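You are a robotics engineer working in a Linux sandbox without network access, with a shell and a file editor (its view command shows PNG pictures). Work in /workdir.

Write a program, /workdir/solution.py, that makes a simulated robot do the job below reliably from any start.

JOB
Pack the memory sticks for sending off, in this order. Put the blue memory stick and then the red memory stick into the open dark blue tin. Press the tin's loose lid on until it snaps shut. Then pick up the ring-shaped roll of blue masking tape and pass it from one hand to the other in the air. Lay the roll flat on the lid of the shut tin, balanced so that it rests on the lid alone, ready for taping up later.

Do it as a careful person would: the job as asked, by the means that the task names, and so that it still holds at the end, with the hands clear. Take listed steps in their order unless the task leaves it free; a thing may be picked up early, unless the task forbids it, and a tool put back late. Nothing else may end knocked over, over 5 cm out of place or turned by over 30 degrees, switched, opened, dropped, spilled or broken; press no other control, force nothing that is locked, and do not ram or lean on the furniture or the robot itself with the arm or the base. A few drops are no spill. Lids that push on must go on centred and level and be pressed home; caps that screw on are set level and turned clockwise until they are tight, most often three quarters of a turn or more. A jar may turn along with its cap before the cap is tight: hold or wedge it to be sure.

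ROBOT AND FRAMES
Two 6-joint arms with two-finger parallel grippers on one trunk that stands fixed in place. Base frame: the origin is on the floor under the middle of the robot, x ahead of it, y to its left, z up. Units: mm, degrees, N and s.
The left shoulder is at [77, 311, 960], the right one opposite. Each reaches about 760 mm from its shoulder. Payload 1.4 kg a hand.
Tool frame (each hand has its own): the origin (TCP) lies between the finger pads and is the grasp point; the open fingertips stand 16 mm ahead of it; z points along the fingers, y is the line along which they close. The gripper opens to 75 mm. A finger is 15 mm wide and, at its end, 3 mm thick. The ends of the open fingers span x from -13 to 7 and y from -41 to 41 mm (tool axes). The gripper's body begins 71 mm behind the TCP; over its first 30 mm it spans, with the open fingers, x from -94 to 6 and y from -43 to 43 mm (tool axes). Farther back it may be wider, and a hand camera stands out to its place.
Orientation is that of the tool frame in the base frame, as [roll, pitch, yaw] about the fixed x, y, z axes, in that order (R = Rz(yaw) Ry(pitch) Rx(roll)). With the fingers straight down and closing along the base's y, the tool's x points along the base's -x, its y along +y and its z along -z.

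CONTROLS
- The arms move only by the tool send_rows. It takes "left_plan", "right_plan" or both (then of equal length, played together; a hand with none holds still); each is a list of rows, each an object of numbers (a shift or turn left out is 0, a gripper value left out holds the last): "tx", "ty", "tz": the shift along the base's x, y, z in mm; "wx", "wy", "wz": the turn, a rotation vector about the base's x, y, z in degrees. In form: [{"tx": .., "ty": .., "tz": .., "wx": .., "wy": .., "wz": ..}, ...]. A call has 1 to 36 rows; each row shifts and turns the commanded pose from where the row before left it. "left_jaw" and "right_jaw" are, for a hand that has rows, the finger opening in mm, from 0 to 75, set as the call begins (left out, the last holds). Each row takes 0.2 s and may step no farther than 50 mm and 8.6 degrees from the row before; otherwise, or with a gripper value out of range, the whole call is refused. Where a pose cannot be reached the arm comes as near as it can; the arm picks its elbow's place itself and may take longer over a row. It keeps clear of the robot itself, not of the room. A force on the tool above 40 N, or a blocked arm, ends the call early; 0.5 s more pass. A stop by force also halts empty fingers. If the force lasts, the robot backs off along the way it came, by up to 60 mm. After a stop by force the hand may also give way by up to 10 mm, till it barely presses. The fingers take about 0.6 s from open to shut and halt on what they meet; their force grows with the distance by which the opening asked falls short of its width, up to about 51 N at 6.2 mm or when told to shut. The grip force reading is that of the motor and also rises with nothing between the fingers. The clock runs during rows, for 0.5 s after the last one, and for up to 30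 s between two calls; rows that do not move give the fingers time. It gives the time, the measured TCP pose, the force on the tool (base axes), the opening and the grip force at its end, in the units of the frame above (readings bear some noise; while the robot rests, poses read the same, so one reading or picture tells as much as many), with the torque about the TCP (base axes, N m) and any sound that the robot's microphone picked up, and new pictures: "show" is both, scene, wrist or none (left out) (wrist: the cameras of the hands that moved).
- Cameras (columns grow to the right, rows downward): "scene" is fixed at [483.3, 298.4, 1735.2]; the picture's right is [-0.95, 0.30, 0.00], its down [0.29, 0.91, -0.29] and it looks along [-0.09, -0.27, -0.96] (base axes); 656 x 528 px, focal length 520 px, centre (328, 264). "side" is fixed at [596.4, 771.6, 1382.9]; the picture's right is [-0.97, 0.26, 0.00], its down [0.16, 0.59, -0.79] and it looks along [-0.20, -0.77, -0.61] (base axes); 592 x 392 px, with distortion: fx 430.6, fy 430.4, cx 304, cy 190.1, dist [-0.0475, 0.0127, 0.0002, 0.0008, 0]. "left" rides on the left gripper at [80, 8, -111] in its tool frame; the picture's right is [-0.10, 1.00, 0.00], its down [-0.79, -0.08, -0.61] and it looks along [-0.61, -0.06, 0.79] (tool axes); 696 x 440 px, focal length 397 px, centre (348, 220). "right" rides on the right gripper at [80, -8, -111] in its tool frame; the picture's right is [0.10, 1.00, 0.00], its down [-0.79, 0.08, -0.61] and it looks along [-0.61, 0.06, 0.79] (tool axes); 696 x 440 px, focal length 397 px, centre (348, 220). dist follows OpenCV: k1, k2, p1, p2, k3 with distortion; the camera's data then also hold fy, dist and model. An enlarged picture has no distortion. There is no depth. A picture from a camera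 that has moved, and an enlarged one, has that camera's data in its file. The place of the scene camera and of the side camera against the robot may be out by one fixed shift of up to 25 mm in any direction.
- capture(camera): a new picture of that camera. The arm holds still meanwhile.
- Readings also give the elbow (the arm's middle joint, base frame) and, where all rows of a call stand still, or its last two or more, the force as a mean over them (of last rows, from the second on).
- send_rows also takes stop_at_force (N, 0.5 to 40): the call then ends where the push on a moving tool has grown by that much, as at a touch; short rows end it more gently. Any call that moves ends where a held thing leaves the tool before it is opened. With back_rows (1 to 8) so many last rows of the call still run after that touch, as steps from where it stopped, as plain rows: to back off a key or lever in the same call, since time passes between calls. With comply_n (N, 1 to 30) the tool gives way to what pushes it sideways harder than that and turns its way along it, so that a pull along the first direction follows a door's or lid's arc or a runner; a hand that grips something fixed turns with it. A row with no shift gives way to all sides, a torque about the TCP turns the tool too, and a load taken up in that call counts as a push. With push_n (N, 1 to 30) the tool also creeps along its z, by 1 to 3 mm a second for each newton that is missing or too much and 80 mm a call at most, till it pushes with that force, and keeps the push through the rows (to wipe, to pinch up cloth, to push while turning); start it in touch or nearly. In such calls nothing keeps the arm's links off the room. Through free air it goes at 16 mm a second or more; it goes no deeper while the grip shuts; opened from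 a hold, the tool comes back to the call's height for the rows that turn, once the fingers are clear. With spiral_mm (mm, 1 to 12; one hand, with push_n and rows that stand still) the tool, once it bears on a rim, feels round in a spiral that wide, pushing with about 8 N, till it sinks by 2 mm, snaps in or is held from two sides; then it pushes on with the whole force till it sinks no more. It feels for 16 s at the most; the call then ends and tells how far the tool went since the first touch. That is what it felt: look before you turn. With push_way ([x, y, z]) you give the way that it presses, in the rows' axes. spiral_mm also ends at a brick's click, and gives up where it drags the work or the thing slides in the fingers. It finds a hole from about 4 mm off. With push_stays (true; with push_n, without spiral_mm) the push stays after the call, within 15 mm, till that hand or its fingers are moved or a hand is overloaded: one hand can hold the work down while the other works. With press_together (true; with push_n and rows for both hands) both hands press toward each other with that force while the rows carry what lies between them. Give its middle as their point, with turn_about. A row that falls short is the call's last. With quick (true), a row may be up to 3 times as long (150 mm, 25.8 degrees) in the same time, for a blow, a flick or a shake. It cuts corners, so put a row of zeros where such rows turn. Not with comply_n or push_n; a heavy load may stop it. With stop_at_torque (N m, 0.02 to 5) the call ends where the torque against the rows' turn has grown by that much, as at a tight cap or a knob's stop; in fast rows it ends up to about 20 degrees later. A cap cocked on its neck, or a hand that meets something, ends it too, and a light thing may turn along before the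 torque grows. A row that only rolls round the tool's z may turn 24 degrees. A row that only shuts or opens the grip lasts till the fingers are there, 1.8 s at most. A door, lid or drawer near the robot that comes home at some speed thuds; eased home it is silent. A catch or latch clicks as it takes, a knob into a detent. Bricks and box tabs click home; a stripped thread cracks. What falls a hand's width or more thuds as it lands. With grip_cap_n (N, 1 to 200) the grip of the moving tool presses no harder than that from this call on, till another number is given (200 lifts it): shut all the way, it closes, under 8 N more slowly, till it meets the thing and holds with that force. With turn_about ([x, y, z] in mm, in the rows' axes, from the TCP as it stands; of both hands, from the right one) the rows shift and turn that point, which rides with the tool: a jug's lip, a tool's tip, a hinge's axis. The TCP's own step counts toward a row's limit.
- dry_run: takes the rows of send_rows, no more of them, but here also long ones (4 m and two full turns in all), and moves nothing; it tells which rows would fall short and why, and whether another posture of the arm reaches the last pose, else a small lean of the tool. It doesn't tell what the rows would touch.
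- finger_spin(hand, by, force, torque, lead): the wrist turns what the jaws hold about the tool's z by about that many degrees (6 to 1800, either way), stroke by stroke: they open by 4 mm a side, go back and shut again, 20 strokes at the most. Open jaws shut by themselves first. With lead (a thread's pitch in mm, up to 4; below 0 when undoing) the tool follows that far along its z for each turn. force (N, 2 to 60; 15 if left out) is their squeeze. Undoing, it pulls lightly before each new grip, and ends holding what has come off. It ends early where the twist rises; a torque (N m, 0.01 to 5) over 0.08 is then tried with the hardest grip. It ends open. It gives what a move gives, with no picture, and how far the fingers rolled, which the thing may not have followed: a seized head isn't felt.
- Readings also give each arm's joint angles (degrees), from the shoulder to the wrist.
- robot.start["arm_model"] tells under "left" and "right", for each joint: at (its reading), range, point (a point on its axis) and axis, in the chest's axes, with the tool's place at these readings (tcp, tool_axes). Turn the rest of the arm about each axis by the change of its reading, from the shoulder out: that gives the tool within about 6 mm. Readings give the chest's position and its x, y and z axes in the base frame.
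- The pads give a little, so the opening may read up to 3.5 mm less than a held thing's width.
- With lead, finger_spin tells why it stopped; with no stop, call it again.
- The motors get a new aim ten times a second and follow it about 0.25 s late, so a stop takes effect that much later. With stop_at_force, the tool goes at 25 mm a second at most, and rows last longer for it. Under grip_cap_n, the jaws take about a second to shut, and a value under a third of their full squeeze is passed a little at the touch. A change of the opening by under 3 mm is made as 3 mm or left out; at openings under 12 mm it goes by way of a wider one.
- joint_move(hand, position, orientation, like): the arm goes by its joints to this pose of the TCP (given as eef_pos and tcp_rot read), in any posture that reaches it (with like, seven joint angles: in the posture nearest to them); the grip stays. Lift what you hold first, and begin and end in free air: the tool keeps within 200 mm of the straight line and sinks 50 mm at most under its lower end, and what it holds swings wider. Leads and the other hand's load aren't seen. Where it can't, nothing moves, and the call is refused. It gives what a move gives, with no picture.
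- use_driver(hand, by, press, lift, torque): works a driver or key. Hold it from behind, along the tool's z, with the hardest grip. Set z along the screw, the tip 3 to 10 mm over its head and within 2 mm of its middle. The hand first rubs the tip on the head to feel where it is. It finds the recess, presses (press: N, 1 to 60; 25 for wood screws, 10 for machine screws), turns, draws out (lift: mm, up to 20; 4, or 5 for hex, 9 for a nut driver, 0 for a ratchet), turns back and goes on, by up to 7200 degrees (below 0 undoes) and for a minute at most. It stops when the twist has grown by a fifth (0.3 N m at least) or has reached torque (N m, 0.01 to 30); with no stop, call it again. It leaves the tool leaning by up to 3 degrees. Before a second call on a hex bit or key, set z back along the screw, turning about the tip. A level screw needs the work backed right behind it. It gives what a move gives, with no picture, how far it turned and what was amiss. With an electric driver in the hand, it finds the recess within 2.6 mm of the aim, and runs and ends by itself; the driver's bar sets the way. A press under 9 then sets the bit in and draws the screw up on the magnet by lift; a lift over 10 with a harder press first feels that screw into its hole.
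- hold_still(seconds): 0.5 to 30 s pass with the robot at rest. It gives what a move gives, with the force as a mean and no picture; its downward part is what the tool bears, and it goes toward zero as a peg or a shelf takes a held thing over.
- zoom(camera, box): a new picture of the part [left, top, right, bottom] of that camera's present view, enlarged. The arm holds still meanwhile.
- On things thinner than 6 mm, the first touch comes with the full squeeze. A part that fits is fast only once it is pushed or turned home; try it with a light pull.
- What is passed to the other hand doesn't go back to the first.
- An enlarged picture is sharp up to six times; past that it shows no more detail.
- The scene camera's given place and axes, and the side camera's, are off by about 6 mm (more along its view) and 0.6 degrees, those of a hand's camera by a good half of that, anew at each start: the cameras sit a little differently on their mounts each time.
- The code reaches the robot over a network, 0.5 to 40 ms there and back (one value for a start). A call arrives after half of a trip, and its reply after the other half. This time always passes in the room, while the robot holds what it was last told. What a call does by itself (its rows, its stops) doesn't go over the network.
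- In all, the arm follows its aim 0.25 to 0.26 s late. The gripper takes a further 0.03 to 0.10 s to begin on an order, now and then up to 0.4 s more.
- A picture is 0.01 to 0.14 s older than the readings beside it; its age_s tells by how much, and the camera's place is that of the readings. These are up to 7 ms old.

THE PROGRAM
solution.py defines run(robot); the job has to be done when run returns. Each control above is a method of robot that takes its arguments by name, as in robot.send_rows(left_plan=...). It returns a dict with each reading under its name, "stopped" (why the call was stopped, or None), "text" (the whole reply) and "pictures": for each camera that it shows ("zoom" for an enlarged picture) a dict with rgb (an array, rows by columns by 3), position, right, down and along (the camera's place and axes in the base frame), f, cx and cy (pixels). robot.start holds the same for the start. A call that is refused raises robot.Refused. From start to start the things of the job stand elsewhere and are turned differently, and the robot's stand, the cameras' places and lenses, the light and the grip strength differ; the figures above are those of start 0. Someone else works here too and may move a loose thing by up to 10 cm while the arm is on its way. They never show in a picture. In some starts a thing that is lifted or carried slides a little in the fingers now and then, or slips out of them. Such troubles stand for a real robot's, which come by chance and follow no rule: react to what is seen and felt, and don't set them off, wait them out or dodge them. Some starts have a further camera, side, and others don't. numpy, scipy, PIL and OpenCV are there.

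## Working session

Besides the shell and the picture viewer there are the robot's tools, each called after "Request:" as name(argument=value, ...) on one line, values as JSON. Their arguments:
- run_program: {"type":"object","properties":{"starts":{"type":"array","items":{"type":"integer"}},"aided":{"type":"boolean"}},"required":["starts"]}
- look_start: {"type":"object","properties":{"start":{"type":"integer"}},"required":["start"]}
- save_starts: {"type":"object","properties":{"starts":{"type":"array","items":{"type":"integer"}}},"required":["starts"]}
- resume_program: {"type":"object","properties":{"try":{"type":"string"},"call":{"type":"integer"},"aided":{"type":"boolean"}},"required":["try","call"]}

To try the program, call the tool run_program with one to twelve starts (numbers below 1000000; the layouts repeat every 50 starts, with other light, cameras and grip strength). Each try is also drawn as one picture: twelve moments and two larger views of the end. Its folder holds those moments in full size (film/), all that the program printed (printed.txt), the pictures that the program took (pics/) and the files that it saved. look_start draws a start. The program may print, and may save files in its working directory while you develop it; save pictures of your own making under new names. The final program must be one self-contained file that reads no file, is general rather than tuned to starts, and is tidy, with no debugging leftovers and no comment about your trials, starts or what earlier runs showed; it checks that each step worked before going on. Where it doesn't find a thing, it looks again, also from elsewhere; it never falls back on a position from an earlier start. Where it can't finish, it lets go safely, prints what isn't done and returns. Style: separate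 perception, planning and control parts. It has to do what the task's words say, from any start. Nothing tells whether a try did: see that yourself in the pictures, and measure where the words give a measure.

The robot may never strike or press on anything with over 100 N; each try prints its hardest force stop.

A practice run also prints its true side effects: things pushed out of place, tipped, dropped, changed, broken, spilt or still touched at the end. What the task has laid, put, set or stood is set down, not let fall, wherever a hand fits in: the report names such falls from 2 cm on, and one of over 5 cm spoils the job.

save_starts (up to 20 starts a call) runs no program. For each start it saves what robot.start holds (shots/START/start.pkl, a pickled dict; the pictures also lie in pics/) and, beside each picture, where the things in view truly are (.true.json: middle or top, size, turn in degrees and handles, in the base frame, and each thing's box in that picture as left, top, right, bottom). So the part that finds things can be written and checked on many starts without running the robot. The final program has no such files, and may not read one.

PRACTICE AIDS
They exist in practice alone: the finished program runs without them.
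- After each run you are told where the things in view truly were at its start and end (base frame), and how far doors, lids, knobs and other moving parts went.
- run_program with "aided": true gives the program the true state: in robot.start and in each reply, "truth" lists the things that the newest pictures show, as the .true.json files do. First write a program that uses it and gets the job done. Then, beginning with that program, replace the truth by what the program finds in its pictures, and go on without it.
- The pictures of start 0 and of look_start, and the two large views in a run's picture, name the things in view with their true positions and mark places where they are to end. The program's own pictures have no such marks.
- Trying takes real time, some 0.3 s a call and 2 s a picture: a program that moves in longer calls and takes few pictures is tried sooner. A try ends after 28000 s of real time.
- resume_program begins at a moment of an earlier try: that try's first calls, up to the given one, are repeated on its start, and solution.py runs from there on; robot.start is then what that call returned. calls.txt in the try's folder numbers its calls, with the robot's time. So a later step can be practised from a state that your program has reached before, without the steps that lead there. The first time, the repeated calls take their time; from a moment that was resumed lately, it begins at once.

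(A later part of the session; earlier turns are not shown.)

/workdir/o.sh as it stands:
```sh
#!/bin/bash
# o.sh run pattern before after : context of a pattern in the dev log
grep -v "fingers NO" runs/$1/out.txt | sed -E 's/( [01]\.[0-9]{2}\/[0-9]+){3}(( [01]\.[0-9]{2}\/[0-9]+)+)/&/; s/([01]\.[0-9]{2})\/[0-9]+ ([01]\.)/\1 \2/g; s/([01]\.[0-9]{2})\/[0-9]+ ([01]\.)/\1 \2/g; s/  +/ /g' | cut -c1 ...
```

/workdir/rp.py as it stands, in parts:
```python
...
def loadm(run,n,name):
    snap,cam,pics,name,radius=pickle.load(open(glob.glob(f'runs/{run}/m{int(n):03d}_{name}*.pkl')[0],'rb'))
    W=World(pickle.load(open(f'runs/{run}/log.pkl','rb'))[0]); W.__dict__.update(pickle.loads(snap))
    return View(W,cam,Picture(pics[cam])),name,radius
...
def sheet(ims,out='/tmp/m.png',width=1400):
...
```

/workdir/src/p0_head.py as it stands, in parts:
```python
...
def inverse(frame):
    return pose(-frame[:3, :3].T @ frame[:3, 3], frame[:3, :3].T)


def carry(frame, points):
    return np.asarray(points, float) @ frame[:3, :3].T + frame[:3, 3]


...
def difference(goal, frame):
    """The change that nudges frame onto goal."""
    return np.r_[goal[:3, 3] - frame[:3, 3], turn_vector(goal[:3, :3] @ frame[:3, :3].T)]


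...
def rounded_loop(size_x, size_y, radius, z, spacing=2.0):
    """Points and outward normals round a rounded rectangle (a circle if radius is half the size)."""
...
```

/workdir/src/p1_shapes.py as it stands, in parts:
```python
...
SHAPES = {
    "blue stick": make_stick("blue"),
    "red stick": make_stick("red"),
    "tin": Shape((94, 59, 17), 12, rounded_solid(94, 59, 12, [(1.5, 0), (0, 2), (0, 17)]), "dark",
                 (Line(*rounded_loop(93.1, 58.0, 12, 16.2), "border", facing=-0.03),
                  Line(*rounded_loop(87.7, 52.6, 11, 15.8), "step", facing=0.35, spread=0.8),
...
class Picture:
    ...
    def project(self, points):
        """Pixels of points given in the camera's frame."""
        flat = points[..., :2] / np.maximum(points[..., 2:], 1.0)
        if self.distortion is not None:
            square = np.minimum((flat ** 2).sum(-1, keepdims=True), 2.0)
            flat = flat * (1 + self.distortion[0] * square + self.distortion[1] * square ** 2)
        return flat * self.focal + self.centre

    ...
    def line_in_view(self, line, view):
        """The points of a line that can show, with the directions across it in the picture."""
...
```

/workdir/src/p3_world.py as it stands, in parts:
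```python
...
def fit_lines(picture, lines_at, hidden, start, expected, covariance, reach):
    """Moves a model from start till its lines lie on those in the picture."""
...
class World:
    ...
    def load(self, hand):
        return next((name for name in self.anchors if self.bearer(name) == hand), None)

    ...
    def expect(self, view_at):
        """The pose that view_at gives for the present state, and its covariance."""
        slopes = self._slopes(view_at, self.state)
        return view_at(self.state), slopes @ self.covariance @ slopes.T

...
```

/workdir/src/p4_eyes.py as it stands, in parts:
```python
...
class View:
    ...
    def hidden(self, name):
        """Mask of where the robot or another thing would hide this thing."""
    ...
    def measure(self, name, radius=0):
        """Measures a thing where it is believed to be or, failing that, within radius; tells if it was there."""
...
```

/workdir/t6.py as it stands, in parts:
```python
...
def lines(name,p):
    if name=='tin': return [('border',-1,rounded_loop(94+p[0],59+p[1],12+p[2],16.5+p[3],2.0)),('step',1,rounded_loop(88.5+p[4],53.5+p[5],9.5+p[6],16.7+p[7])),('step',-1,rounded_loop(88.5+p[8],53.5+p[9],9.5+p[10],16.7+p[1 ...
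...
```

```bash
cd /workdir && cat t18.py; ./o.sh 019_start7 "PLAN.*roll" 0 70 | tail -75
```

```text
from t17 import *
def gd(t): return f"{t.hand[0]}:{t.name}->{t.bearer} p{pitch(t.grip)}"
for i in map(int,sys.argv[1:]) if sys.argv[1:] else range(30):
    s,W,T=load(i); P=Planner(W); out=[]; t0=time.time(); todo=list(BEARERS)
    V=View(W,'scene',Picture(s['pictures']['scene'])); 
    d=[]
    for n in ('roll','tin'):
        f=V.fit(n,V.sight(n,45).frame); W.put(n,T[n],'desk',[.1]*6); W.absorb(W.view_of(n,'scene'),f)
    P.is_free=Eyes(None,W).free_desk(V)
    for k in range(8):
        if not todo: break
        try: t=P.next_transfer(todo)
        except StepFailed as e: out.append(str(e)); break
        if t.then:
            W.put('roll',W.tool(t.hand)@inverse(t.grip.tool),t.hand,[.1]*6)
            try: g,lean=P.meeting(t,10)
            except StepFailed as e: out.append(str(e)); break
            out.append(f"pass {t.hand[0]} {t.grip.pitch} {t.then.grip.pitch} at {g[0,3]:.0f} lean {lean} lay {P.ease(t.then.hand,W.frame('shut tin')@t.then.goal@t.then.grip.tool):.0f}"); break
        G=W.frame(t.bearer)@t.goal
        if t.bearer=='desk': out.append(gd(t)+f" {difference(G,W.frame(t.name))[[0,1,5]].round()}")
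        else: todo.remove(t.name); out.append(t.hand[0]+str(pitch(t.grip)))
        W.put(t.name,G,t.bearer,[.1]*6)
        if t.name=='lid' and t.bearer=='tin':
            F=W.frame('tin'); W.forget('tin'); W.put('shut tin',F,'desk',ROUGH)
    print(i,' | '.join(out),f'{time.time()-t0:.1f}s')
PLAN #81 t=138 left roll -> None pitch 5 open 46 merit 34 35
 84 l roll@desk ok sh0.9 0.97/276 d5.1/1.0 [503.2 245.8 749. ] yaw 0.3 tilt 0.0 ERR [-3.8 -1.2 -0.5] 0
 87 l roll@desk ok sh0.9 0.99/290 d0.9/0.3 [503.4 245.8 749.1] yaw 0.2 tilt 0.0 ERR [-3.6 -1.2 -0.4] 0
 down 88 True [ 1.1 0.1 2.9 -0.1 -0.3 0.2] F [-4.1, 1.3, 0.9] 
 jaw 89 left 0 -> 19.4 grip 33.0 F [-7.9, 1.7, 0.9]
 91 l roll@left ok sh0.8 1.00 1.00 0.99/249 d9.3/3.2 [ -6.3 -45.9 20.2] yaw 93.3 tilt 5.1 ERR [-3.2 -0.1 0.5] 0
 meeting [479.5 46.4 813.9] 19
 93 l roll@left ok sh0.8 0.99/249 d0.0/0.2 [ -6.3 -45.9 20.3] yaw 93.1 tilt 5.1 ERR [-3.6 -2.2 1.4] 0
 96 r roll@left ok sh0.8 0.96/201 d5.3/0.4 [ -6.3 -45.9 20.3] yaw 93.1 tilt 5.1 ERR [-2.3 -2.4 -1.3] 0
 98 r roll@left ok sh0.8 0.97/214 d2.3/0.1 [ -6.3 -45.9 20.3] yaw 93.1 tilt 5.1 ERR [-1.8 -3. -1.2] 0
 100 r roll@left ok sh0.8 0.96/199 d0.7/0.1 [ -6.3 -45.9 20.3] yaw 93.1 tilt 5.1 ERR [-1.8 -3.2 -1.2] 0
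 jaw 102 right 0 -> 20.1 grip 32.4 F [-2.2, -0.3, 0.8]
 jaw 103 left 60 -> 60.0 grip 0.0 F [3.0, -1.8, 0.4]
 107 r roll@right ok sh0.8 0.96/271 d4.9/15.5 [11.7 45.6 27.4] yaw -90.3 tilt 33.4 ERR [-1.4 -3.1 -0.6] 0
 109 r roll@right ok sh0.9 0.96/273 d0.0/0.1 [11.7 45.5 27.4] yaw -90.2 tilt 33.4 ERR [-2. -1.9 2.4] 0
 109 r shut tin@desk ok sh1.0 0.98/184 d6.1/0.5 [385.2 -91.4 748.4] yaw 80.9 tilt 0.0 ERR [-1.8 -2.4 -2.1] -0
 112 r roll@right ok sh0.9 0.89 0.88 0.88 0.80 0.89 0.89 0.73/204 d0.1/0.0 [11.8 45.5 27.3] yaw -90.2 tilt 33.4 ERR [-5.3 -3.9 -3.2] 0
 112 r shut tin@desk NO sh0.2 0.25 0.25 0.25 0.04 0.27 0.00 0.00/0 d0.0/0.0 [385.2 -91.4 748.4] yaw 80.9 tilt 0.0 ERR [-1.8 -2.4 -2.1] -0
 down 112 False [ 4.3 5.4 -12.5 0.1 -0.8 0. ] F [0.5, 0.0, -0.1] 
 114 r roll@right ok sh0.9 0.98/277 d0.0/0.1 [11.8 45.5 27.3] yaw -90.1 tilt 33.4 ERR [-2.8 -2.8 -0.5] 0
 114 r shut tin@desk ok sh1.0 0.98/184 d1.8/0.5 [385.4 -91.1 748.3] yaw 80.9 tilt 0.0 ERR [-1.6 -2.1 -2.2] -0
 117 r roll@right ok sh0.9 0.91 0.91 0.90 0.83 0.90 0.91 0.41/105 d0.0/0.1 [11.8 45.5 27.3] yaw -90.1 tilt 33.4 ERR [-3.7 -3.4 -3. ] 0
 117 r shut tin@desk NO sh0.2 0.12 0.12 0.12 0.00 0.00 0.00 0.14/5 d0.0/0.0 [385.4 -91.1 748.3] yaw 80.9 tilt 0.0 ERR [-1.6 -2.1 -2.2] -0
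 down 117 False [ 4.7 6.3 -11.2 0.5 -1.2 -0.2] F [-2.3, -3.2, -0.3] 
 119 r roll@right ok sh0.9 0.19 0.98 0.97/276 d3.5/2.1 [12.8 45.7 30.7] yaw -89.4 tilt 31.4 ERR [-1.7 -2. -1. ] 0
 119 r shut tin@desk ok sh1.0 0.98/183 d0.6/0.1 [385.5 -91. 748.3] yaw 80.9 tilt 0.0 ERR [-1.5 -2. -2.2] -0
 122 r roll@right NO sh0.9 0.18 0.39 0.32 0.13 0.30 0.29 0.18/38 d0.0/0.0 [12.8 45.7 30.7] yaw -89.4 tilt 31.4 ERR [-4. -2.7 4.7] 0
 122 r shut tin@desk ok sh0.2 1.00 0.81 0.81 0.78 0.81 0.81 0.23/11 d4.1/0.4 [384.2 -90.6 748.5] yaw 80.5 tilt 0.0 ERR [-2.8 -1.6 -2. ] -1
 down 123 True [ 1.5 4.2 -4.5 0.7 0.2 0.2] F [-2.0, -2.8, 6.7] 
 jaw 124 right 46 -> 46.0 grip 0.0 F [0.4, -1.1, 0.5]
FINISH 125 roll
 127 r roll@shut tin ok sh0.9 0.98/276 d2.8/0.2 [-5. 0.2 18.8] yaw 134.7 tilt 0.1 ERR [-2.9 -2.4 -3.3] 0
 127 r shut tin@desk ok sh0.3 0.84/73 d1.5/0.4 [384.4 -90.5 748.4] yaw 80.5 tilt 0.0 ERR [-2.6 -2.5 -2.1] -1
END calls 128 clock 228.0 real 231
```

```bash
cd /workdir && ./o.sh 019_start12 "PLAN.*lid" 0 60 | head -100
```

```text
PLAN #55 t=100 right lid -> tin [ 0. 0. 18.] yaw 0.0 tilt 0.0 pitch 36 open 75.0 merit 26 
 58 r lid@desk ok sh1.0 0.83 0.83 0.83 0.84 0.51 0.83 0.83/241 d4.8/0.9 [ 463.6 -134. 748.7] yaw -0.1 tilt 0.0 ERR [ 3.6 -4. -0.8] -0
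 61 r lid@desk ok sh1.0 0.80 0.81 0.81 0.79 0.40 0.58 0.39/130 d1.6/0.9 [ 463.3 -134.1 748.1] yaw -0.2 tilt 0.0 ERR [ 3.3 -4.1 -1.4] -0
 down 62 True [-2.1 -1.5 -0.1 -0.3 0.4 0. ] F [-2.7, -2.1, 3.1] 
 jaw 63 right 0 -> 60.0 grip 17.5 F [-1.4, -1.5, 3.2]
 65 r lid@right ok sh0.9 0.60 0.60 0.59 0.53 0.58 0.29 0.26/83 d1.1/0.3 [ 8.2 -0.1 15.2] yaw -179.9 tilt 36.1 ERR [ 3. -4.1 -0.9] -0
 67 r lid@right ok sh0.9 0.50 0.77 0.77 0.77 0.33 0.35 0.35/105 d2.2/0.4 [ 6.6 -0. 16.7] yaw 179.9 tilt 36.5 ERR [ 3.5 -1.4 -1.3] -0
 67 r tin@desk ok sh1.0 0.97/121 d3.3/0.9 [486.8 37.1 748.3] yaw 104.9 tilt 0.1 ERR [ 2.8 -3.9 -1.2] -0
 70 r lid@right ok sh0.9 0.56 0.59 0.60 0.59 0.29 0.17 0.18/56 d1.8/0.7 [ 5.7 -0. 18.3] yaw 179.9 tilt 37.2 ERR [ 1.5 -1.7 -1.9] -0
 70 r tin@desk ok sh0.3 0.90 0.84 0.89 0.89 0.36 0.60 0.91/39 d0.3/1.5 [487.5 37.8 748.6] yaw 104.9 tilt 0.1 ERR [ 3.5 -3.2 -0.9] -0
 73 r lid@right NO sh0.9 0.57 0.57 0.57 0.58 0.56 0.12 0.08/27 d0.0/0.0 [ 5.7 -0. 18.3] yaw 179.9 tilt 37.2 ERR [ 2. -1.2 -2. ] 1
 73 r tin@desk ok sh0.3 0.90 0.85 0.88 0.89 0.35 0.73 0.90/43 d0.4/0.1 [487.4 37.7 748.6] yaw 104.9 tilt 0.1 ERR [ 3.4 -3.3 -0.9] -0
 down 74 True [-1.4 -1.3 -0. -0.4 0.3 -0.1] F [-3.7, -2.2, 1.5] [ 0. 0. 12.]
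 78 r lid@right NO sh0.9 0.59 0.59 0.60 0.59 0.59 0.16 0.13/38 d0.0/0.0 [ 5.7 -0. 18.3] yaw 179.9 tilt 37.2 ERR [ 1.9 -1.3 -1.5] 1
 78 r tin@desk ok sh0.3 0.87 0.89 0.89 0.87 0.89 0.75 0.67/39 d1.3/2.4 [486.9 36.7 748.6] yaw 107.2 tilt 0.1 ERR [ 1.9 -3.3 -0.9] 1
 down 79 True [-0.6 2.2 1.5 0.3 0.3 0.4] F [-2.9, -1.2, 0.4] [ 0. -4. 11.]
 83 r lid@right NO sh0.9 0.56 0.56 0.56 0.40 0.56 0.31 0.11/35 d0.0/0.0 [ 5.7 -0. 18.2] yaw 179.9 tilt 37.2 ERR [ 2.4 -1.3 -2.2] 0
 83 r tin@desk ok sh0.3 0.76 0.55 0.80 0.86 0.88 0.60 0.88/36 d1.4/1.4 [488. 36.3 748.6] yaw 105.8 tilt 0.1 ERR [ 3.1 -3.7 -0.9] -0
 down 84 True [ 0.3 0.5 0.6 -0.2 -0. -0.1] F [-3.0, -1.7, 2.3] [ 0. -3. 11.]
 push 85 6 [490. 28.6 782.4] F [-0.7, -0.3, 6.4] ([485.0, 40.0, 758.0], 750.0) ([486.0, 37.0, 770.0], 768.0)
 push 86 12 [489.3 27.3 779.2] F [-3.0, -1.9, 11.8] ([485.0, 40.0, 758.0], 750.0) ([486.0, 37.0, 770.0], 768.0)
 push 87 17 [489.4 25.2 771.6] F [2.8, 2.6, 16.5] ([485.0, 39.0, 758.0], 750.0) ([486.0, 37.0, 768.0], 767.0)
 push 88 21 [488.1 25.2 766.6] F [-2.9, -0.8, 20.7] ([485.0, 39.0, 758.0], 750.0) ([486.0, 37.0, 768.0], 767.0)
 push 89 1 [488.9 27.1 772.2] F [-10.2, -5.0, 3.4] ([484.0, 39.0, 758.0], 750.0) ([485.0, 36.0, 769.0], 767.0)
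 93 r lid@right NO sh0.9 0.28 0.28 0.19 0.18 0.18 0.22 0.15/44 d0.0/0.0 [ 5.7 -0. 18.2] yaw 179.9 tilt 37.2 ERR [ 1.5 -1. -11.3] 1
 93 r tin@desk ok sh0.3 0.90 0.90 0.43 0.35 0.48 0.35 0.90/46 d4.1/0.1 [484.5 35.5 748.6] yaw 105.7 tilt 0.1 ERR [ 3.5 -2.5 -0.9] 1
 96 r lid@right NO sh0.9 0.20 0.20 0.11 0.17 0.18 0.19 0.11/36 d0.0/0.0 [ 5.7 -0. 18.2] yaw 179.9 tilt 37.2 ERR [ 2. -0.7 -12.4] 1
 96 r tin@desk ok sh0.3 0.92 0.88 0.45 0.44 0.40 0.69 0.94/48 d0.2/0.2 [484.3 35.4 748.6] yaw 105.6 tilt 0.1 ERR [ 3.3 -2.6 -0.9] 1
 down 97 True [-0.6 -0.3 1.7 -0.2 -0. -0. ] F [5.3, 1.1, 1.6] [ 0. -2. 21.]
 push 98 6 [483.1 23.2 771.2] F [-5.7, -2.2, 4.5] ([478.0, 38.0, 758.0], 750.0) ([479.0, 32.0, 768.0], 767.0)
 push 99 12 [482.9 22. 768.4] F [-4.0, -2.0, 14.4] ([478.0, 38.0, 758.0], 750.0) ([479.0, 32.0, 768.0], 766.0)
 push 100 17 [483.2 20.7 767.1] F [3.4, 1.1, 19.0] ([477.0, 38.0, 758.0], 750.0) ([479.0, 32.0, 768.0], 766.0)
 push 101 21 [482.3 20.4 765.9] F [-2.3, -1.4, 22.1] ([477.0, 38.0, 758.0], 750.0) ([479.0, 32.0, 768.0], 766.0)
 push 102 1 [483.5 23.4 771.5] F [-5.2, -3.2, 2.2] ([477.0, 38.0, 758.0], 750.0) ([479.0, 32.0, 768.0], 767.0)
 106 r lid@right NO sh0.9 0.16 0.16 0.16 0.19 0.16 0.17 0.14/43 d0.0/0.0 [ 5.7 -0. 18.2] yaw 179.9 tilt 37.2 ERR [ 2.3 -0.9 -11.7] 1
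 106 r tin@desk ok sh0.3 0.80 0.78 0.34 0.22 0.36 0.58 0.86/48 d7.1/2.2 [478.3 33.9 748.6] yaw 103.4 tilt 0.1 ERR [ 4.3 -3.1 -0.9] 0
 109 r lid@right NO sh0.9 0.20 0.21 0.11 0.08 0.15 0.17 0.15/47 d0.0/0.0 [ 5.7 -0. 18.2] yaw 179.9 tilt 37.2 ERR [ 2.8 -0.9 -12.5] 1
 109 r tin@desk ok sh0.3 0.92 0.92 0.35 0.38 0.38 0.69 0.92/45 d0.3/0.1 [478.3 33.9 748.6] yaw 103.4 tilt 0.1 ERR [ 4.3 -3.1 -0.9] 0
 down 110 True [ 0.7 0.1 1.9 -0.1 -0. -0.2] F [-5.1, -2.6, 1.3] [ 0. -2. 21.]
 push 111 6 [478.9 26.1 780.5] F [2.5, 1.4, 8.2] ([474.0, 37.0, 758.0], 750.0) ([474.0, 35.0, 779.0], 776.0)
 push 112 12 [477.2 19.8 769. ] F [3.7, 0.6, 11.4] ([470.0, 36.0, 758.0], 750.0) ([472.0, 30.0, 768.0], 766.0)
 push 113 17 [476.2 17.8 767. ] F [-0.3, -0.1, 17.5] ([470.0, 36.0, 758.0], 750.0) ([471.0, 30.0, 768.0], 766.0)
 push 114 21 [474.4 16.3 764.2] F [0.6, 0.4, 23.6] ([470.0, 36.0, 758.0], 750.0) ([471.0, 29.0, 768.0], 766.0)
 push 115 1 [476.5 20.8 771.2] F [-8.7, -3.2, 3.0] ([470.0, 36.0, 758.0], 750.0) ([471.0, 29.0, 769.0], 767.0)
 119 r lid@right NO sh0.9 0.31 0.31 0.17 0.21 0.17 0.16 0.16/51 d0.0/0.0 [ 5.7 -0. 18.2] yaw 179.9 tilt 37.2 ERR [ 3.7 -1.1 -12.2] 1
 119 r tin@desk ok sh0.3 0.89 0.91 0.43 0.33 0.38 0.60 0.91/50 d6.5/1.7 [472.5 32.3 748.5] yaw 101.7 tilt 0.1 ERR [ 5.5 -2.7 -1. ] 1
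 122 r lid@right NO sh0.9 0.15 0.15 0.17 0.10 0.16 0.17 0.18/55 d0.0/0.0 [ 5.7 -0. 18.2] yaw 179.9 tilt 37.2 ERR [ 3.7 -0.4 -13. ] -0
 122 r tin@desk ok sh0.3 0.91 0.93 0.41 0.59 0.43 0.76 0.91/49 d1.2/0.2 [472.2 32.3 748.5] yaw 101.6 tilt 0.1 ERR [ 5.2 -2.7 -1. ] 1
 down 123 True [ 1.1 1. 1.9 0.1 -0.2 0. ] F [-2.6, -1.1, 2.3] [-1. -2. 21.]
 push 124 6 [472.6 23.5 780.7] F [2.1, 1.4, 7.9] ([467.0, 35.0, 758.0], 750.0) ([466.0, 33.0, 779.0], 776.0)
 push 125 12 [474.2 22.1 777.9] F [-1.0, -0.1, 13.1] ([469.0, 35.0, 762.0], 750.0) ([468.0, 33.0, 778.0], 774.0)
 push 126 17 [474.1 20.5 776.1] F [-0.7, 0.1, 18.3] ([469.0, 35.0, 762.0], 750.0) ([468.0, 33.0, 777.0], 774.0)
 push 127 21 [472.9 19.1 773.5] F [-3.0, -0.8, 23.4] ([469.0, 35.0, 762.0], 750.0) ([468.0, 32.0, 777.0], 773.0)
 push 128 1 [474.6 22.7 780.7] F [2.1, 0.7, 3.9] ([468.0, 35.0, 759.0], 750.0) ([467.0, 32.0, 778.0], 774.0)
 132 r lid@right NO sh0.9 0.22 0.22 0.19 0.18 0.11 0.19 0.10/28 d0.0/0.0 [ 5.7 -0. 18.2] yaw 179.9 tilt 37.2 ERR [ 4.9 -0.8 -12.4] -0
 132 r tin@desk ok sh0.3 0.93 0.91 0.29 0.30 0.39 0.25 0.24/15 d1.0/0.6 [472.9 32. 748.5] yaw 102.1 tilt 0.1 ERR [ 4.9 -3. -1. ] 1
 down 133 True [ 0.1 0.2 1.7 -0.1 0.1 -0.2] F [-8.1, -4.9, 2.0] [ 0. -2. 21.]
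 push 134 6 [473.9 24.2 780.6] F [0.2, -0.9, 6.8] ([468.0, 35.0, 758.0], 750.0) ([468.0, 33.0, 779.0], 776.0)
 push 135 12 [471.7 18.4 769.5] F [-2.7, -1.7, 10.6] ([466.0, 34.0, 759.0], 750.0) ([466.0, 28.0, 769.0], 766.0)
 push 136 17 [471.7 17.2 767.7] F [1.9, 1.2, 17.6] ([466.0, 34.0, 758.0], 750.0) ([466.0, 28.0, 768.0], 766.0)
 push 137 21 [471. 15.7 765.7] F [-2.4, -2.0, 23.0] ([466.0, 34.0, 758.0], 750.0) ([466.0, 28.0, 768.0], 766.0)
--
PLAN #182 t=283 right lid -> tin [ 0. 0. 18.] yaw 0.0 tilt 0.0 pitch 17 open 75.0 merit 29 
 184 r lid@desk ok sh1.0 0.84 0.84 0.85 0.84 0.41 0.85 0.84/245 d5.2/2.0 [ 463. -133. 748.4] yaw 0.8 tilt 0.0 ERR [ 4. -6. -1.1] 1
 187 r lid@desk ok sh1.0 0.89 0.89 0.89 0.89 0.89 0.61 0.65/221 d1.2/0.9 [ 462.8 -132.8 748.2] yaw 0.4 tilt 0.0 ERR [ 3.8 -5.8 -1.3] 0
 down 188 True [ 2.3 1.7 0.3 0.1 -0.8 -0.1] F [-6.3, -3.8, 3.8] 
 jaw 189 right 0 -> 60.0 grip 17.4 F [-2.8, -1.1, 1.9]
 191 r lid@right ok sh0.9 0.77 0.77 0.78 0.78 0.41 0.36 0.32/105 d0.5/0.4 [ 5.2 -0.1 16.4] yaw -179.8 tilt 17.6 ERR [ 4.6 -6.3 -1.4] 0
 193 r lid@right ok sh0.9 0.67 0.77 0.65 0.79 0.81 0.28 0.31/101 d1.9/0.6 [ 4. -0.1 17.9] yaw 180.0 tilt 17.7 ERR [ 5. 0.4 -1.3] 0
 193 r tin@desk ok sh0.8 0.97/100 d4.1/0.6 [448.2 22.1 748.3] yaw 94.0 tilt 0.2 ERR [ 5.2 -2.9 -1.2] -0
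 196 r lid@right ok sh0.9 0.78 0.70 0.69 0.69 0.39 0.70 0.32/105 d0.0/0.0 [ 4.1 -0.1 17.9] yaw 180.0 tilt 17.8 ERR [ 5. -3.3 -2.9] -0
 196 r tin@desk ok sh0.2 0.90 0.96 0.93/26 d1.4/0.2 [448.2 22. 748.3] yaw 93.9 tilt 0.2 ERR [ 5.2 -3.1 -1.2] -0
 down 197 True [-2.1 -0.9 0.4 -0.4 0.6 0. ] F [-3.2, -3.6, 3.0] [ 3. 1. 12.]
 201 r lid@right ok sh0.9 0.78 0.78 0.78 0.78 0.34 0.78 0.34/112 d0.9/0.6 [ 4.7 -0.1 17.3] yaw 180.0 tilt 17.2 ERR [ 5.1 -3.8 -2.2] -0
 201 r tin@desk ok sh0.2 0.95 0.90 0.97/36 d2.5/1.1 [449.9 20.6 748.4] yaw 94.9 tilt 0.2 ERR [ 6.9 -3.4 -1.1] -0
 204 r lid@right ok sh0.9 0.79 0.74 0.72 0.73 0.41 0.30 0.59/193 d0.0/0.0 [ 4.7 -0.1 17.4] yaw 180.0 tilt 17.2 ERR [ 4. -3.3 -2.1] -1
 204 r tin@desk ok sh0.2 0.86 0.95 0.91/20 d4.3/0.3 [448.3 20.7 748.6] yaw 95.0 tilt 0.2 ERR [ 5.3 -3.3 -0.9] -0
 down 205 True [-0.8 0.5 -1. 0. 0.1 0. ] F [1.1, 1.4, 3.1] [ 1. 0. 12.]
 push 206 6 [449.1 18.3 784.3] F [1.4, 2.2, 8.6] ([442.0, 24.0, 758.0], 750.0) ([443.0, 24.0, 770.0], 768.0)
 push 207 12 [448.7 17.4 782.7] F [-0.5, -0.4, 13.2] ([442.0, 24.0, 758.0], 750.0) ([442.0, 24.0, 770.0], 768.0)
 # 208 heard: snap
 push 208 17 [448. 16.9 777.9] F [1.7, 1.9, 16.0] ([442.0, 24.0, 758.0], 750.0) ([442.0, 24.0, 769.0], 767.0)
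 push 209 1 [449.3 17.6 780.8] F [-8.3, -5.2, 2.7] ([442.0, 24.0, 758.0], 750.0) ([442.0, 24.0, 769.0], 767.0)
 jaw 210 right 75.0 -> 75.0 grip 0.1 F [-6.6, -3.9, 1.4]
PLAN #211 t=330 left roll -> None pitch 5 open 46 merit 34 35
 214 l roll@desk ok sh0.9 0.98/282 d5.8/0.5 [531.8 316.9 748.6] yaw -0.9 tilt 0.1 ERR [ 5.8 -4.1 -0.9] 0
 217 l roll@desk ok sh0.9 0.95 0.96 0.96/279 d2.4/1.3 [530.6 317.3 749. ] yaw 0.7 tilt 0.1 ERR [ 4.6 -3.7 -0.5] 0
 down 218 True [-1. -0.8 2.2 -0.1 0.4 -0.1] F [-0.3, 0.5, 2.0] 
 jaw 219 left 0 -> 19.2 grip 34.4 F [0.9, -0.7, 1.1]
 221 l roll@left ok sh0.8 0.93 0.93 0.93 0.93 0.93 0.93 0.93/236 d7.6/2.5 [ -4.5 -46. 19.9] yaw -162.5 tilt 5.0 ERR [ 4.2 -2. -0.2] 0
 meeting [479.6 46.3 813.8] 16
 223 l roll@left ok sh0.8 0.66 0.67 0.68 0.68 0.27 0.35 0.67/170 d0.0/0.2 [ -4.4 -46. 19.9] yaw -162.7 tilt 5.0 ERR [ 5.4 -6.2 2.3] 0
 226 r roll@left ok sh0.8 0.94 0.93 0.93 0.93 0.94 0.94 0.94/191 d2.2/1.2 [ -4.4 -46. 19.9] yaw -163.2 tilt 5.0 ERR [ 6.3 -5.6 0.8] 0
 228 r roll@left ok sh0.8 0.87 0.87 0.86 0.87 0.87 0.86 0.87/188 d2.6/1.6 [ -4.4 -46.1 19.9] yaw -164.1 tilt 5.0 ERR [ 6.9 -6.4 0.4] 0
 230 r roll@left ok sh0.8 0.90 0.89 0.87 0.86 0.87 0.85 0.90/190 d1.1/1.1 [ -4.4 -46. 19.9] yaw -164.6 tilt 5.0 ERR [ 7. -6.7 0.5] 0
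 jaw 232 right 0 -> 22.1 grip 34.1 F [-1.5, -0.2, 0.4]
 jaw 233 left 60 -> 59.6 grip 0.1 F [2.2, -1.0, 1.1]
 237 r roll@right ok sh0.9 0.90 0.90 0.33 0.91 0.91 0.91 0.29/64 d4.9/8.4 [12.7 45.8 26.8] yaw -110.2 tilt 33.5 ERR [ 7.3 -6.2 -0.1] 0
 239 r roll@right ok sh0.9 0.92 0.91 0.92 0.92 0.91 0.91 0.32/89 d0.1/2.1 [12.6 45.8 26.8] yaw -108.3 tilt 33.5 ERR [ 6.3 -7. 3.7] 0
 239 r shut tin@desk ok sh1.0 0.96/180 d4.0/0.5 [447.4 17. 748.2] yaw 94.6 tilt 0.0 ERR [ 5.4 -7. -2.3] -0
```

```bash
cd /workdir && python3 rp.py 019_start12 184:lid 193:lid 196:lid 67:lid 223:roll
```

```text
184:lid lid plain 0.84 244 surprise 2.5 2.1 [-4.9 -1.2  1.1 -1.3  0.3  1.4] sd [4.2 4.6 3.5 0.9 1.8 2.2]
   sight 0.97 [-5.  -0.5  0.   0.   0.   0.5] 0.85 246 surprise 2.5 2.2
   -> True [ 463. -133.    0.] 1 0.0
193:lid lid plain 0.67 218 surprise 1.5 1.2 [ 0.  -0.1  0.1 -0.1 -0.1  0. ] sd [0.  0.1 0.3 0.1 0.2 0.2]
   sight 0.81 [ 0.1 -1.   0.   0.   0.   0.2] 0.64 210 surprise 1.9 1.5
   -> True [ 4.  -0.1 17.9] 180 17.7
196:lid lid plain 0.78 252 surprise 0.8 0.4 [ 0. -0.  0. -0. -0.  0.] sd [0.  0.1 0.3 0.1 0.1 0.1]
   sight 0.7 [ 1.1 -1.9 -0.   0.   0.  -0.5] 0.77 250 surprise 9.7 2.4
   -> True [ 4.1 -0.1 17.9] 180 17.8
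67:lid lid plain 0.5 154 surprise 1.6 1.1 [-0.1  0.2 -0.1  0.1 -0.1 -0. ] sd [0.  0.1 0.4 0.1 0.1 0.2]
   sight 0.62 [-0.3  1.  -0.  -0.  -0.  -1.3] 0.74 222 surprise 18.5 3.7
   -> True [ 6.6 -0.  16.7] 180 36.5
223:roll roll plain 0.66 167 surprise 1.6 0.9 [-0.  -0.  -0.  -0.   0.1  0.3] sd [0.1 0.  0.3 0.1 1.1 1.2]
   sight 0.63 [-0.9  0.4  0.   0.   0.   0. ] 0.68 173 surprise 1.7 1.0
   -> True [ -4.4 -46.   19.9] -163 5.0
```

View /tmp/m.png

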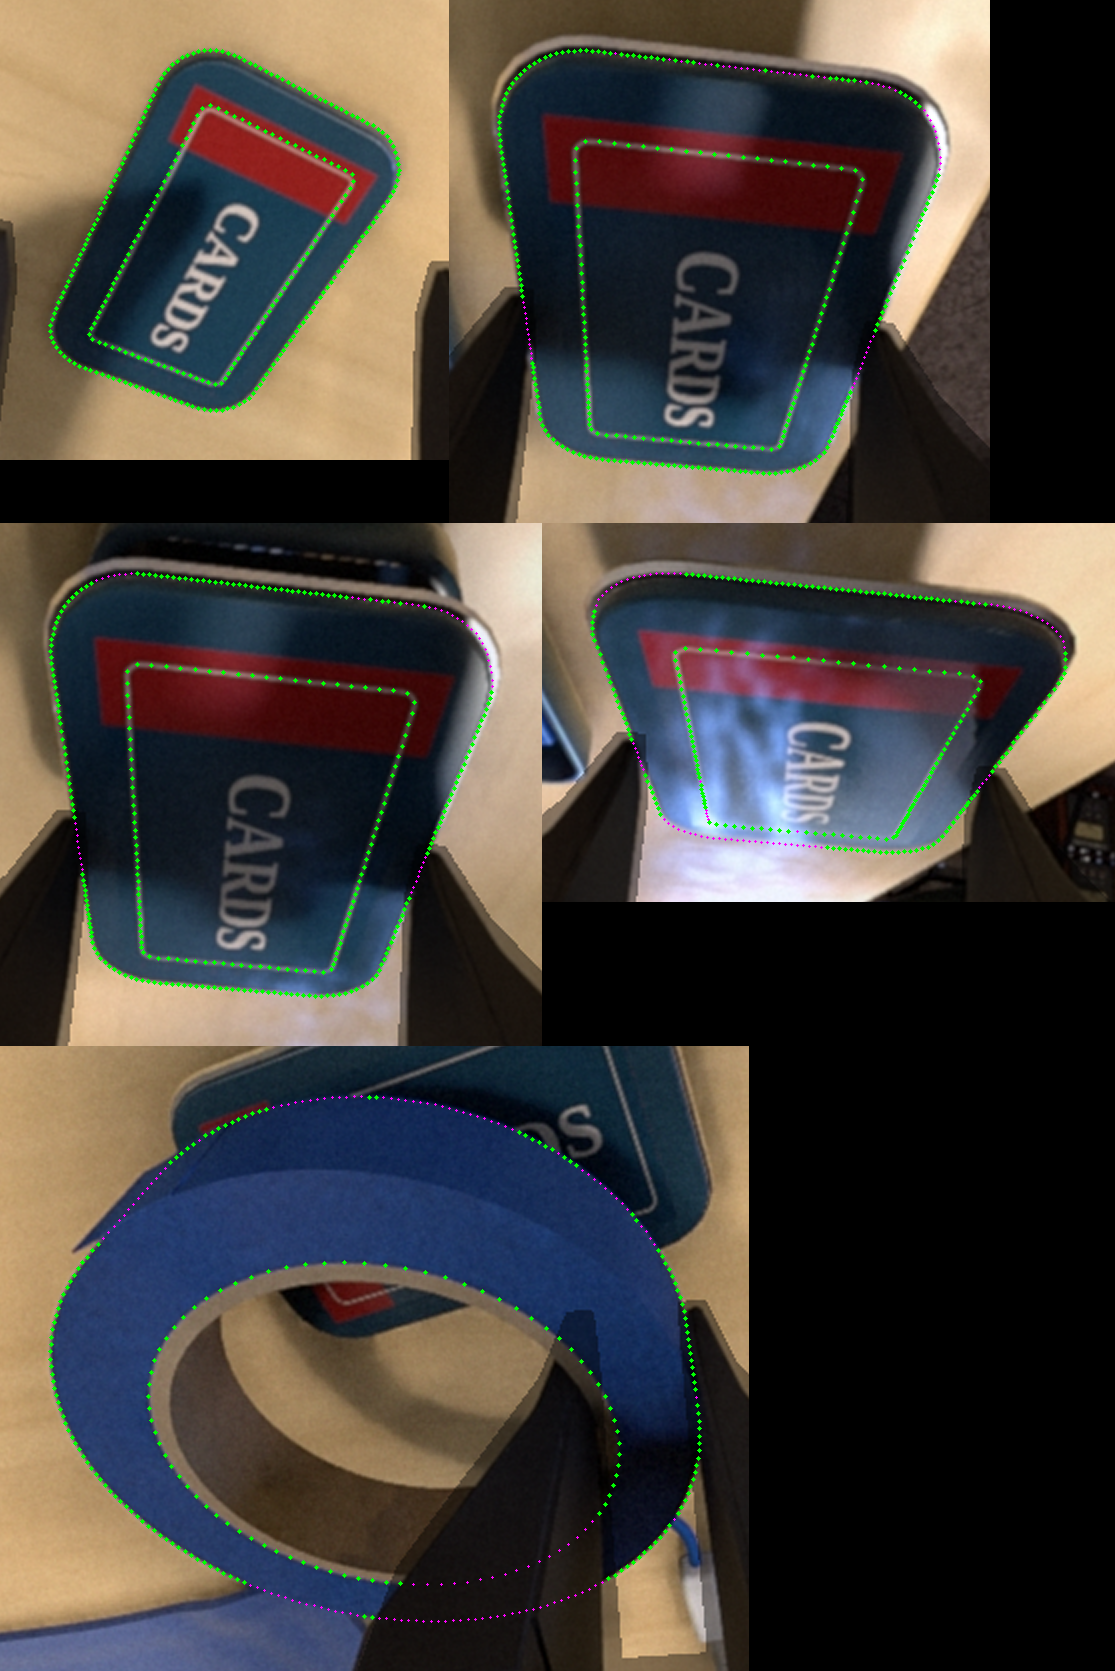

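```bash
cd /workdir && for r in 019_start0 019_start1 019_start7; do echo $r; grep -E "lid@" runs/$r/out.txt | cut -c1-150; done; ls runs | tail -30
```

```text
019_start0
    66 r lid@desk ok sh1.0 0.91/256 0.91/256 0.90/255 0.90/254 0.52/152 0.35/98 0.30/85 d3.0/0.6 [ 503.8 -184.8  748.6] yaw -0.6 tilt 0.0  ERR [-6.2 -
    69 r lid@desk ok sh1.0 0.84/275 0.85/277 0.83/269 0.84/275 0.38/127 0.30/100 0.83/269 d1.8/0.4 [ 503.9 -184.7  748.5] yaw -0.6 tilt 0.0  ERR [-6.1
    73 r lid@right ok sh0.8 0.88/271 0.88/272 0.88/271 0.88/272 0.41/133 0.88/270 0.33/104 d1.5/0.7 [ 3.9 -0.1 17.1] yaw -179.6 tilt 16.9  ERR [-4.9 -
    75 r lid@right ok sh0.8 0.86/268 0.87/270 0.88/269 0.88/269 0.39/127 0.88/273 0.33/103 d0.4/0.2 [ 4.  -0.1 16.7] yaw -179.6 tilt 17.1  ERR [-3.4  
    78 r lid@right ok sh0.8 0.81/248 0.81/250 0.81/250 0.81/250 0.41/133 0.33/106 0.59/180 d0.2/0.1 [ 4.1 -0.1 16.5] yaw -179.6 tilt 17.1  ERR [-4.9 -
019_start1
    70 r lid@desk ok sh1.0 0.87/245 0.88/247 0.87/245 0.88/246 0.52/152 0.88/247 0.30/86 d3.9/1.1 [ 554.3 -182.8  750.2] yaw -0.4 tilt 0.0  ERR [-5.7 
    73 r lid@desk ok sh1.0 0.84/261 0.85/263 0.84/261 0.85/262 0.33/111 0.54/171 0.34/110 d2.8/0.9 [ 554.2 -182.9  749.6] yaw -0.4 tilt 0.0  ERR [-5.8
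    76 r lid@desk ok sh1.0 0.85/265 0.85/265 0.86/267 0.85/263 0.37/125 0.86/266 0.36/112 d0.2/0.2 [ 554.2 -182.9  749.6] yaw -0.3 tilt 0.0  ERR [-5.8
    80 r lid@right ok sh0.9 0.55/164 0.56/169 0.56/167 0.64/189 0.38/117 0.58/175 0.24/71 d1.1/0.1 [ 6.6 -0.1 16.6] yaw 179.8 tilt 30.7  ERR [-4.9 -3.
    82 r lid@right ok sh0.9 0.82/244 0.59/176 0.60/179 0.80/237 0.62/187 0.36/109 0.55/165 d0.3/0.2 [ 6.8 -0.1 16.3] yaw 179.8 tilt 30.9  ERR [-6.4 -1
    85 r lid@right ok sh0.9 0.89/262 0.90/268 0.90/266 0.90/267 0.67/203 0.39/117 0.41/128 d0.5/0.2 [ 7.1 -0.1 15.9] yaw 179.8 tilt 31.0  ERR [-7.2 -2
    88 r lid@right ok sh0.9 0.87/258 0.84/251 0.84/249 0.85/254 0.34/109 0.36/110 0.31/97 d0.0/0.0 [ 7.1 -0.1 15.9] yaw 179.8 tilt 31.0  ERR [-7.2 -1.
019_start7
    52 r lid@desk ok sh1.0 0.92/261 0.92/261 0.92/261 0.91/260 0.51/150 0.92/261 0.29/83 d3.9/0.7 [ 454.1 -181.6  749.1] yaw -0.3 tilt 0.0  ERR [-5.9 
    55 r lid@desk ok sh1.0 0.86/287 0.86/286 0.86/286 0.86/286 0.34/116 0.38/121 0.29/99 d1.1/0.3 [ 454.2 -181.5  749.1] yaw -0.3 tilt 0.0  ERR [-5.8 
    59 r lid@right ok sh0.9 0.74/238 0.74/241 0.73/235 0.73/233 0.74/241 0.33/107 0.34/111 d1.8/0.6 [ 6.  -0.1 16.2] yaw -179.9 tilt 17.3  ERR [-3.9 -
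    61 r lid@right ok sh0.8 0.71/229 0.74/239 0.73/235 0.70/223 0.73/234 0.28/91 0.38/121 d0.3/0.4 [ 6.1 -0.1 15.9] yaw -180.0 tilt 17.5  ERR [-6.5  0
    64 r lid@right ok sh0.8 0.79/255 0.82/264 0.81/263 0.81/261 0.42/125 0.35/115 0.39/129 d0.2/0.1 [ 6.2 -0.1 15.7] yaw -179.9 tilt 17.6  ERR [-5.6 -
    74 r lid@right ok sh0.8 0.81/261 0.81/259 0.82/260 0.82/265 0.46/150 0.33/108 0.62/199 d0.9/0.8 [ 5.5 -0.1 16.4] yaw -179.9 tilt 17.1  ERR [-6.2 -
003_start0
004_start0
004_start3
004_start7
005_start2
006_start2
007_start0
008_start0
008_start15
008_start2
009_start0
010_start0
011_start12
011_start25
011_start26
011_start4
011_start7
012_start0
013_start0
014_start0
015_start0
015_start1
015_start7
016_start0
017_start0
018_start0
019_start0
019_start1
019_start12
019_start7
```

```bash
cd /workdir && cat > t30.py <<'E'
# rectified pictures of the lid after a ridge-only fit
from rp import *
ridge=SHAPES['lid'].lines[0]
ims=[]
for a in sys.argv[1:]:
    run,n=a.split('/')
    V,name,radius=loadm(run,n,'lid'); W=V.world; P=V.picture
    V.measure('lid',radius)
    ex,cov=V.expect('lid',np.array([2,2,2,2,2,2.]))
    f=fit_lines(P,lambda v:[(*P.line_in_view(ridge,v),'ridge','dark',0.02)],V.hidden('lid'),ex,ex,cov,6)
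    x,y=np.meshgrid(np.arange(-56,56,0.2),np.arange(-36,36,0.2))
    g=(P.project(carry(f.view,np.dstack([x,y,0*x+3])))-0.5).astype(np.float32)
    im=cv2.remap(P.rgb,g,None,cv2.INTER_CUBIC); im=np.clip(255*(np.clip(im,0,255)/255)**0.6,0,255).astype(np.uint8)
    for p in rounded_loop(96,61,13,3,3)[0]: cv2.circle(im,(int((p[0]+56)*5),int((p[1]+36)*5)),1,(0,255,0),-1)
    for p in rounded_loop(14.5,48,0.1,3,3)[0]: cv2.circle(im,(int((p[0]-32.7+56)*5),int((p[1]+36)*5)),1,(255,255,0),-1)
    print(a,round(f.support,2),difference(f.view,ex),'eye',inverse(f.view)[:3,3]); ims.append(im)
sheet(ims,width=1200)
E
python3 t30.py 019_start0/69 019_start0/75 019_start1/82 019_start7/61 019_start12/184 019_start12/193 019_start12/67 019_start7/52
```

```text
019_start0/69 1.0 [ 0.2 -0.3  3.  -0.3  0.2  0.4] eye [-116.5  -14.3  118.3]
019_start0/75 1.0 [-0.1 -0.1  2.3 -0.1  0.1  0.1] eye [-113.    -8.   101.1]
019_start1/82 1.0 [-0.  -0.2  1.6  0.1  0.2  0.2] eye [-129.6   -8.    72.2]
019_start7/61 1.0 [ 0.  -0.1  2.2 -0.1  0.1  0.1] eye [-107.3   -8.3   96. ]
019_start12/184 1.0 [-0.2  0.1  3.4 -0.3  0.1  0.4] eye [-99.3 -47.4 177.6]
019_start12/193 1.0 [-0.   0.   0.2 -0.  -0.1 -0.1] eye [-106.1   -4.3   93.8]
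019_start12/67 0.96 [-0.  -0.1  0.8  0.1  0.1  0.1] eye [-128.7   -4.5   54.8]
019_start7/52 1.0 [-0.2  0.1  3.1 -0.   0.2  0.3] eye [-106.9  -37.2  182.2]
```

View /tmp/m.png

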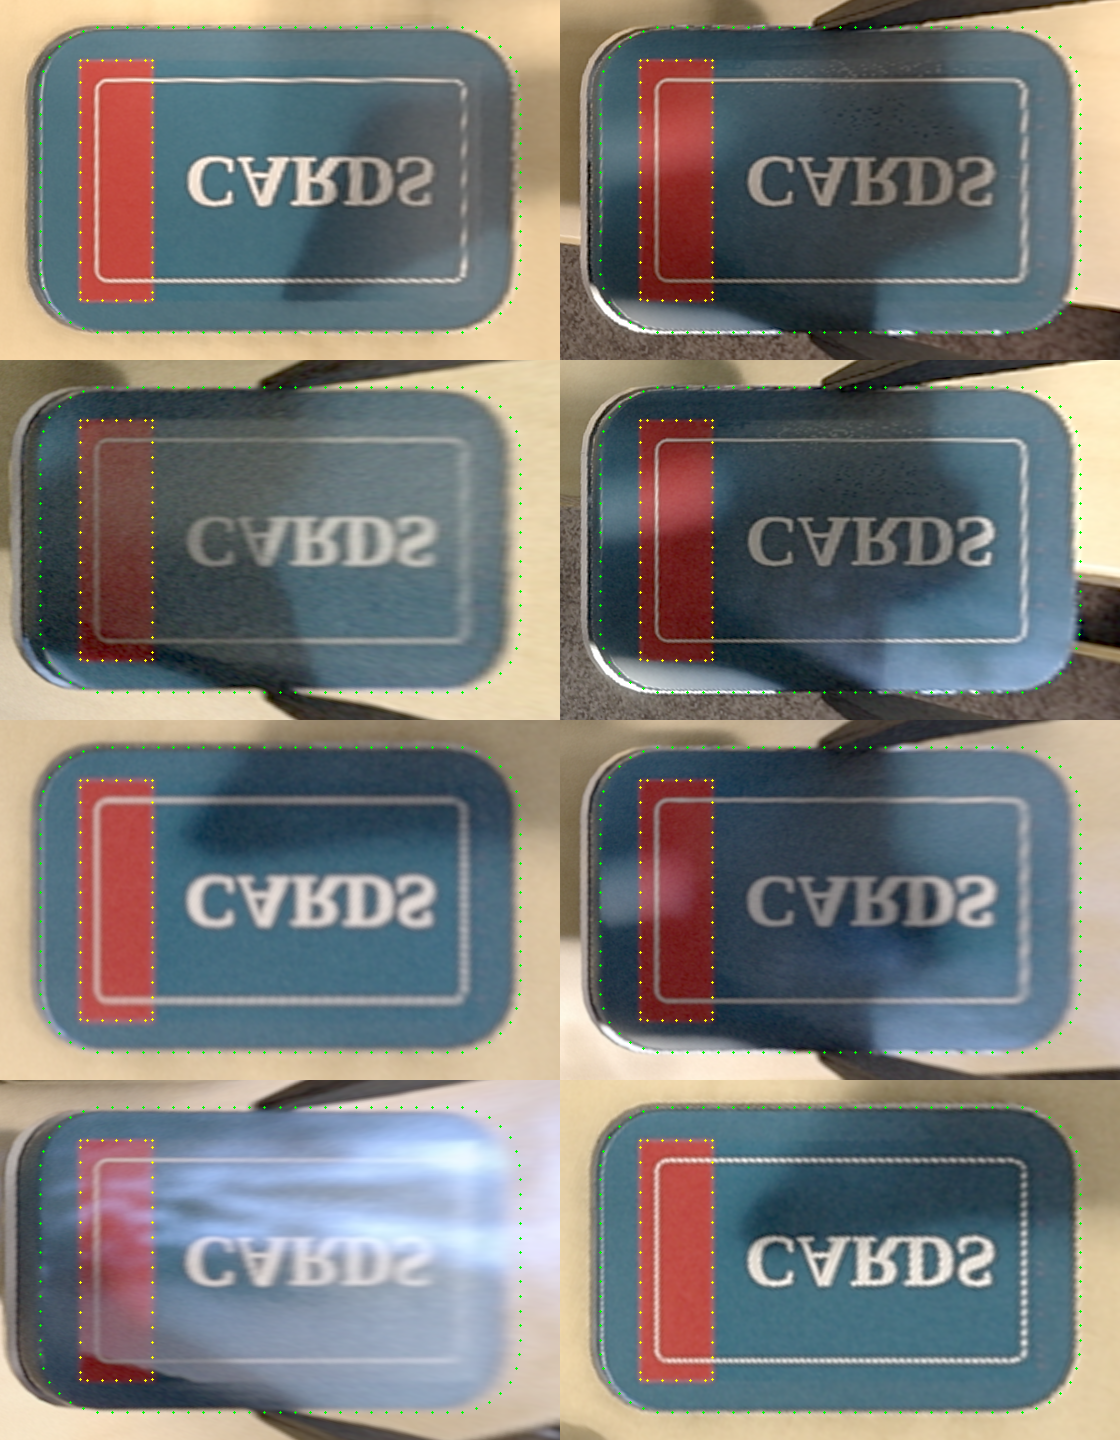

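```bash
cd /workdir && cat t28.py; ls runs/*/m*_lid.pkl | wc -l; ls runs/*/m*_lid.pkl | cut -d/ -f2 | uniq -c; python3 - <<'E'
import json,glob
t=json.load(open(glob.glob('shots/0/pics/*scene.true.json')[0]))
for x in (t if isinstance(t,list) else t['things']):
    if x['name'] in('tin','tin lid','masking tape'): print(x)
E
```

```text
import sys,os,re
runs=sys.argv[1:] or ('014_start0','015_start0','015_start1','015_start7')
sys.argv=['x']
exec(open('rp.py').read().split("if __name__")[0])
np.set_printoptions(precision=2)
base=[l.points.copy() for l in SHAPES['tin'].lines]; items=[]
for run in runs:
    L=pickle.load(open(f'runs/{run}/log.pkl','rb'))
    for f in sorted(glob.glob(f'runs/{run}/m*_tin.pkl')):
        n=int(os.path.basename(f)[1:4])
        if 'shut' in f or not os.path.exists(f.replace('_tin','_lid')): continue
        V,name,r=loadm(run,n,'tin'); W=V.world
        T={t['name']:t for t in L[n]['truth']}
        if 'tin lid' not in T or 'tin' not in T: continue
        cam=W.camera(V.camera); lid=W.frame('lid')
        lc=np.array(T['tin lid']['centre']); lc[2]=np.mean(T['tin lid']['foot_top_z'])
        tc=np.array(T['tin']['centre']); tc[2]=758.5
        est=W.frame('tin'); pos=carry(lid,(0,0,1.5))+turn((0,0,wrap(yaw_of(est)-T['tin']['yaw'],180)))@(tc-lc)-(0,0,8.5)
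        items.append((run,n,V,inverse(cam)@pose(pos,est[:3,:3]),V.hidden('tin')))
for sx_,sy_ in ((1,1),):
    for l,b in zip(SHAPES['tin'].lines,base): l.points=b*(sx_,sy_,1)
    out={0:[],1:[]}
    for run,n,V,view,hid in items:
        P=V.picture; f=fit_lines(P,lambda v:thing_lines(P,'tin',v),hid,view,view,np.diag([5,5,5,.5,.5,.5])**2.,10)
        eye=inverse(view)[:3,3]; rel=(inverse(view)@f.view)[:3,3]*(np.sign(eye[0]),1,1); out[int(abs(eye[1])>40)].append([*rel,f.support])
    for k in out: a=np.array(out[k]); print(sx_,sy_,['hover','beside'][k],len(a),np.median(a,0),a.std(0))
164
     41 013_start0
      7 014_start0
     29 015_start0
     20 015_start1
     19 015_start7
      5 019_start0
      7 019_start1
     30 019_start12
      6 019_start7
{'name': 'tin', 'centre': [466.0, -1.0, 758.0], 'size': [94.0, 59.0, 17.0], 'yaw': 84.0, 'tilt': 0, 'foot_top_z': [750.0, 767.0], 'box': [271, 231, 307, 280]}
{'name': 'masking tape', 'centre': [566.0, 278.0, 762.0], 'size': [112.0, 112.0, 25.0], 'yaw': -128.0, 'tilt': 0, 'foot_top_z': [750.0, 775.0], 'box': [249, 378, 312, 442]}
{'name': 'tin lid', 'centre': [510.0, -180.0, 751.0], 'size': [96.0, 61.0, 3.0], 'yaw': 0.0, 'tilt': 0, 'foot_top_z': [750.0, 753.0], 'box': [219, 167, 269, 204]}
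```

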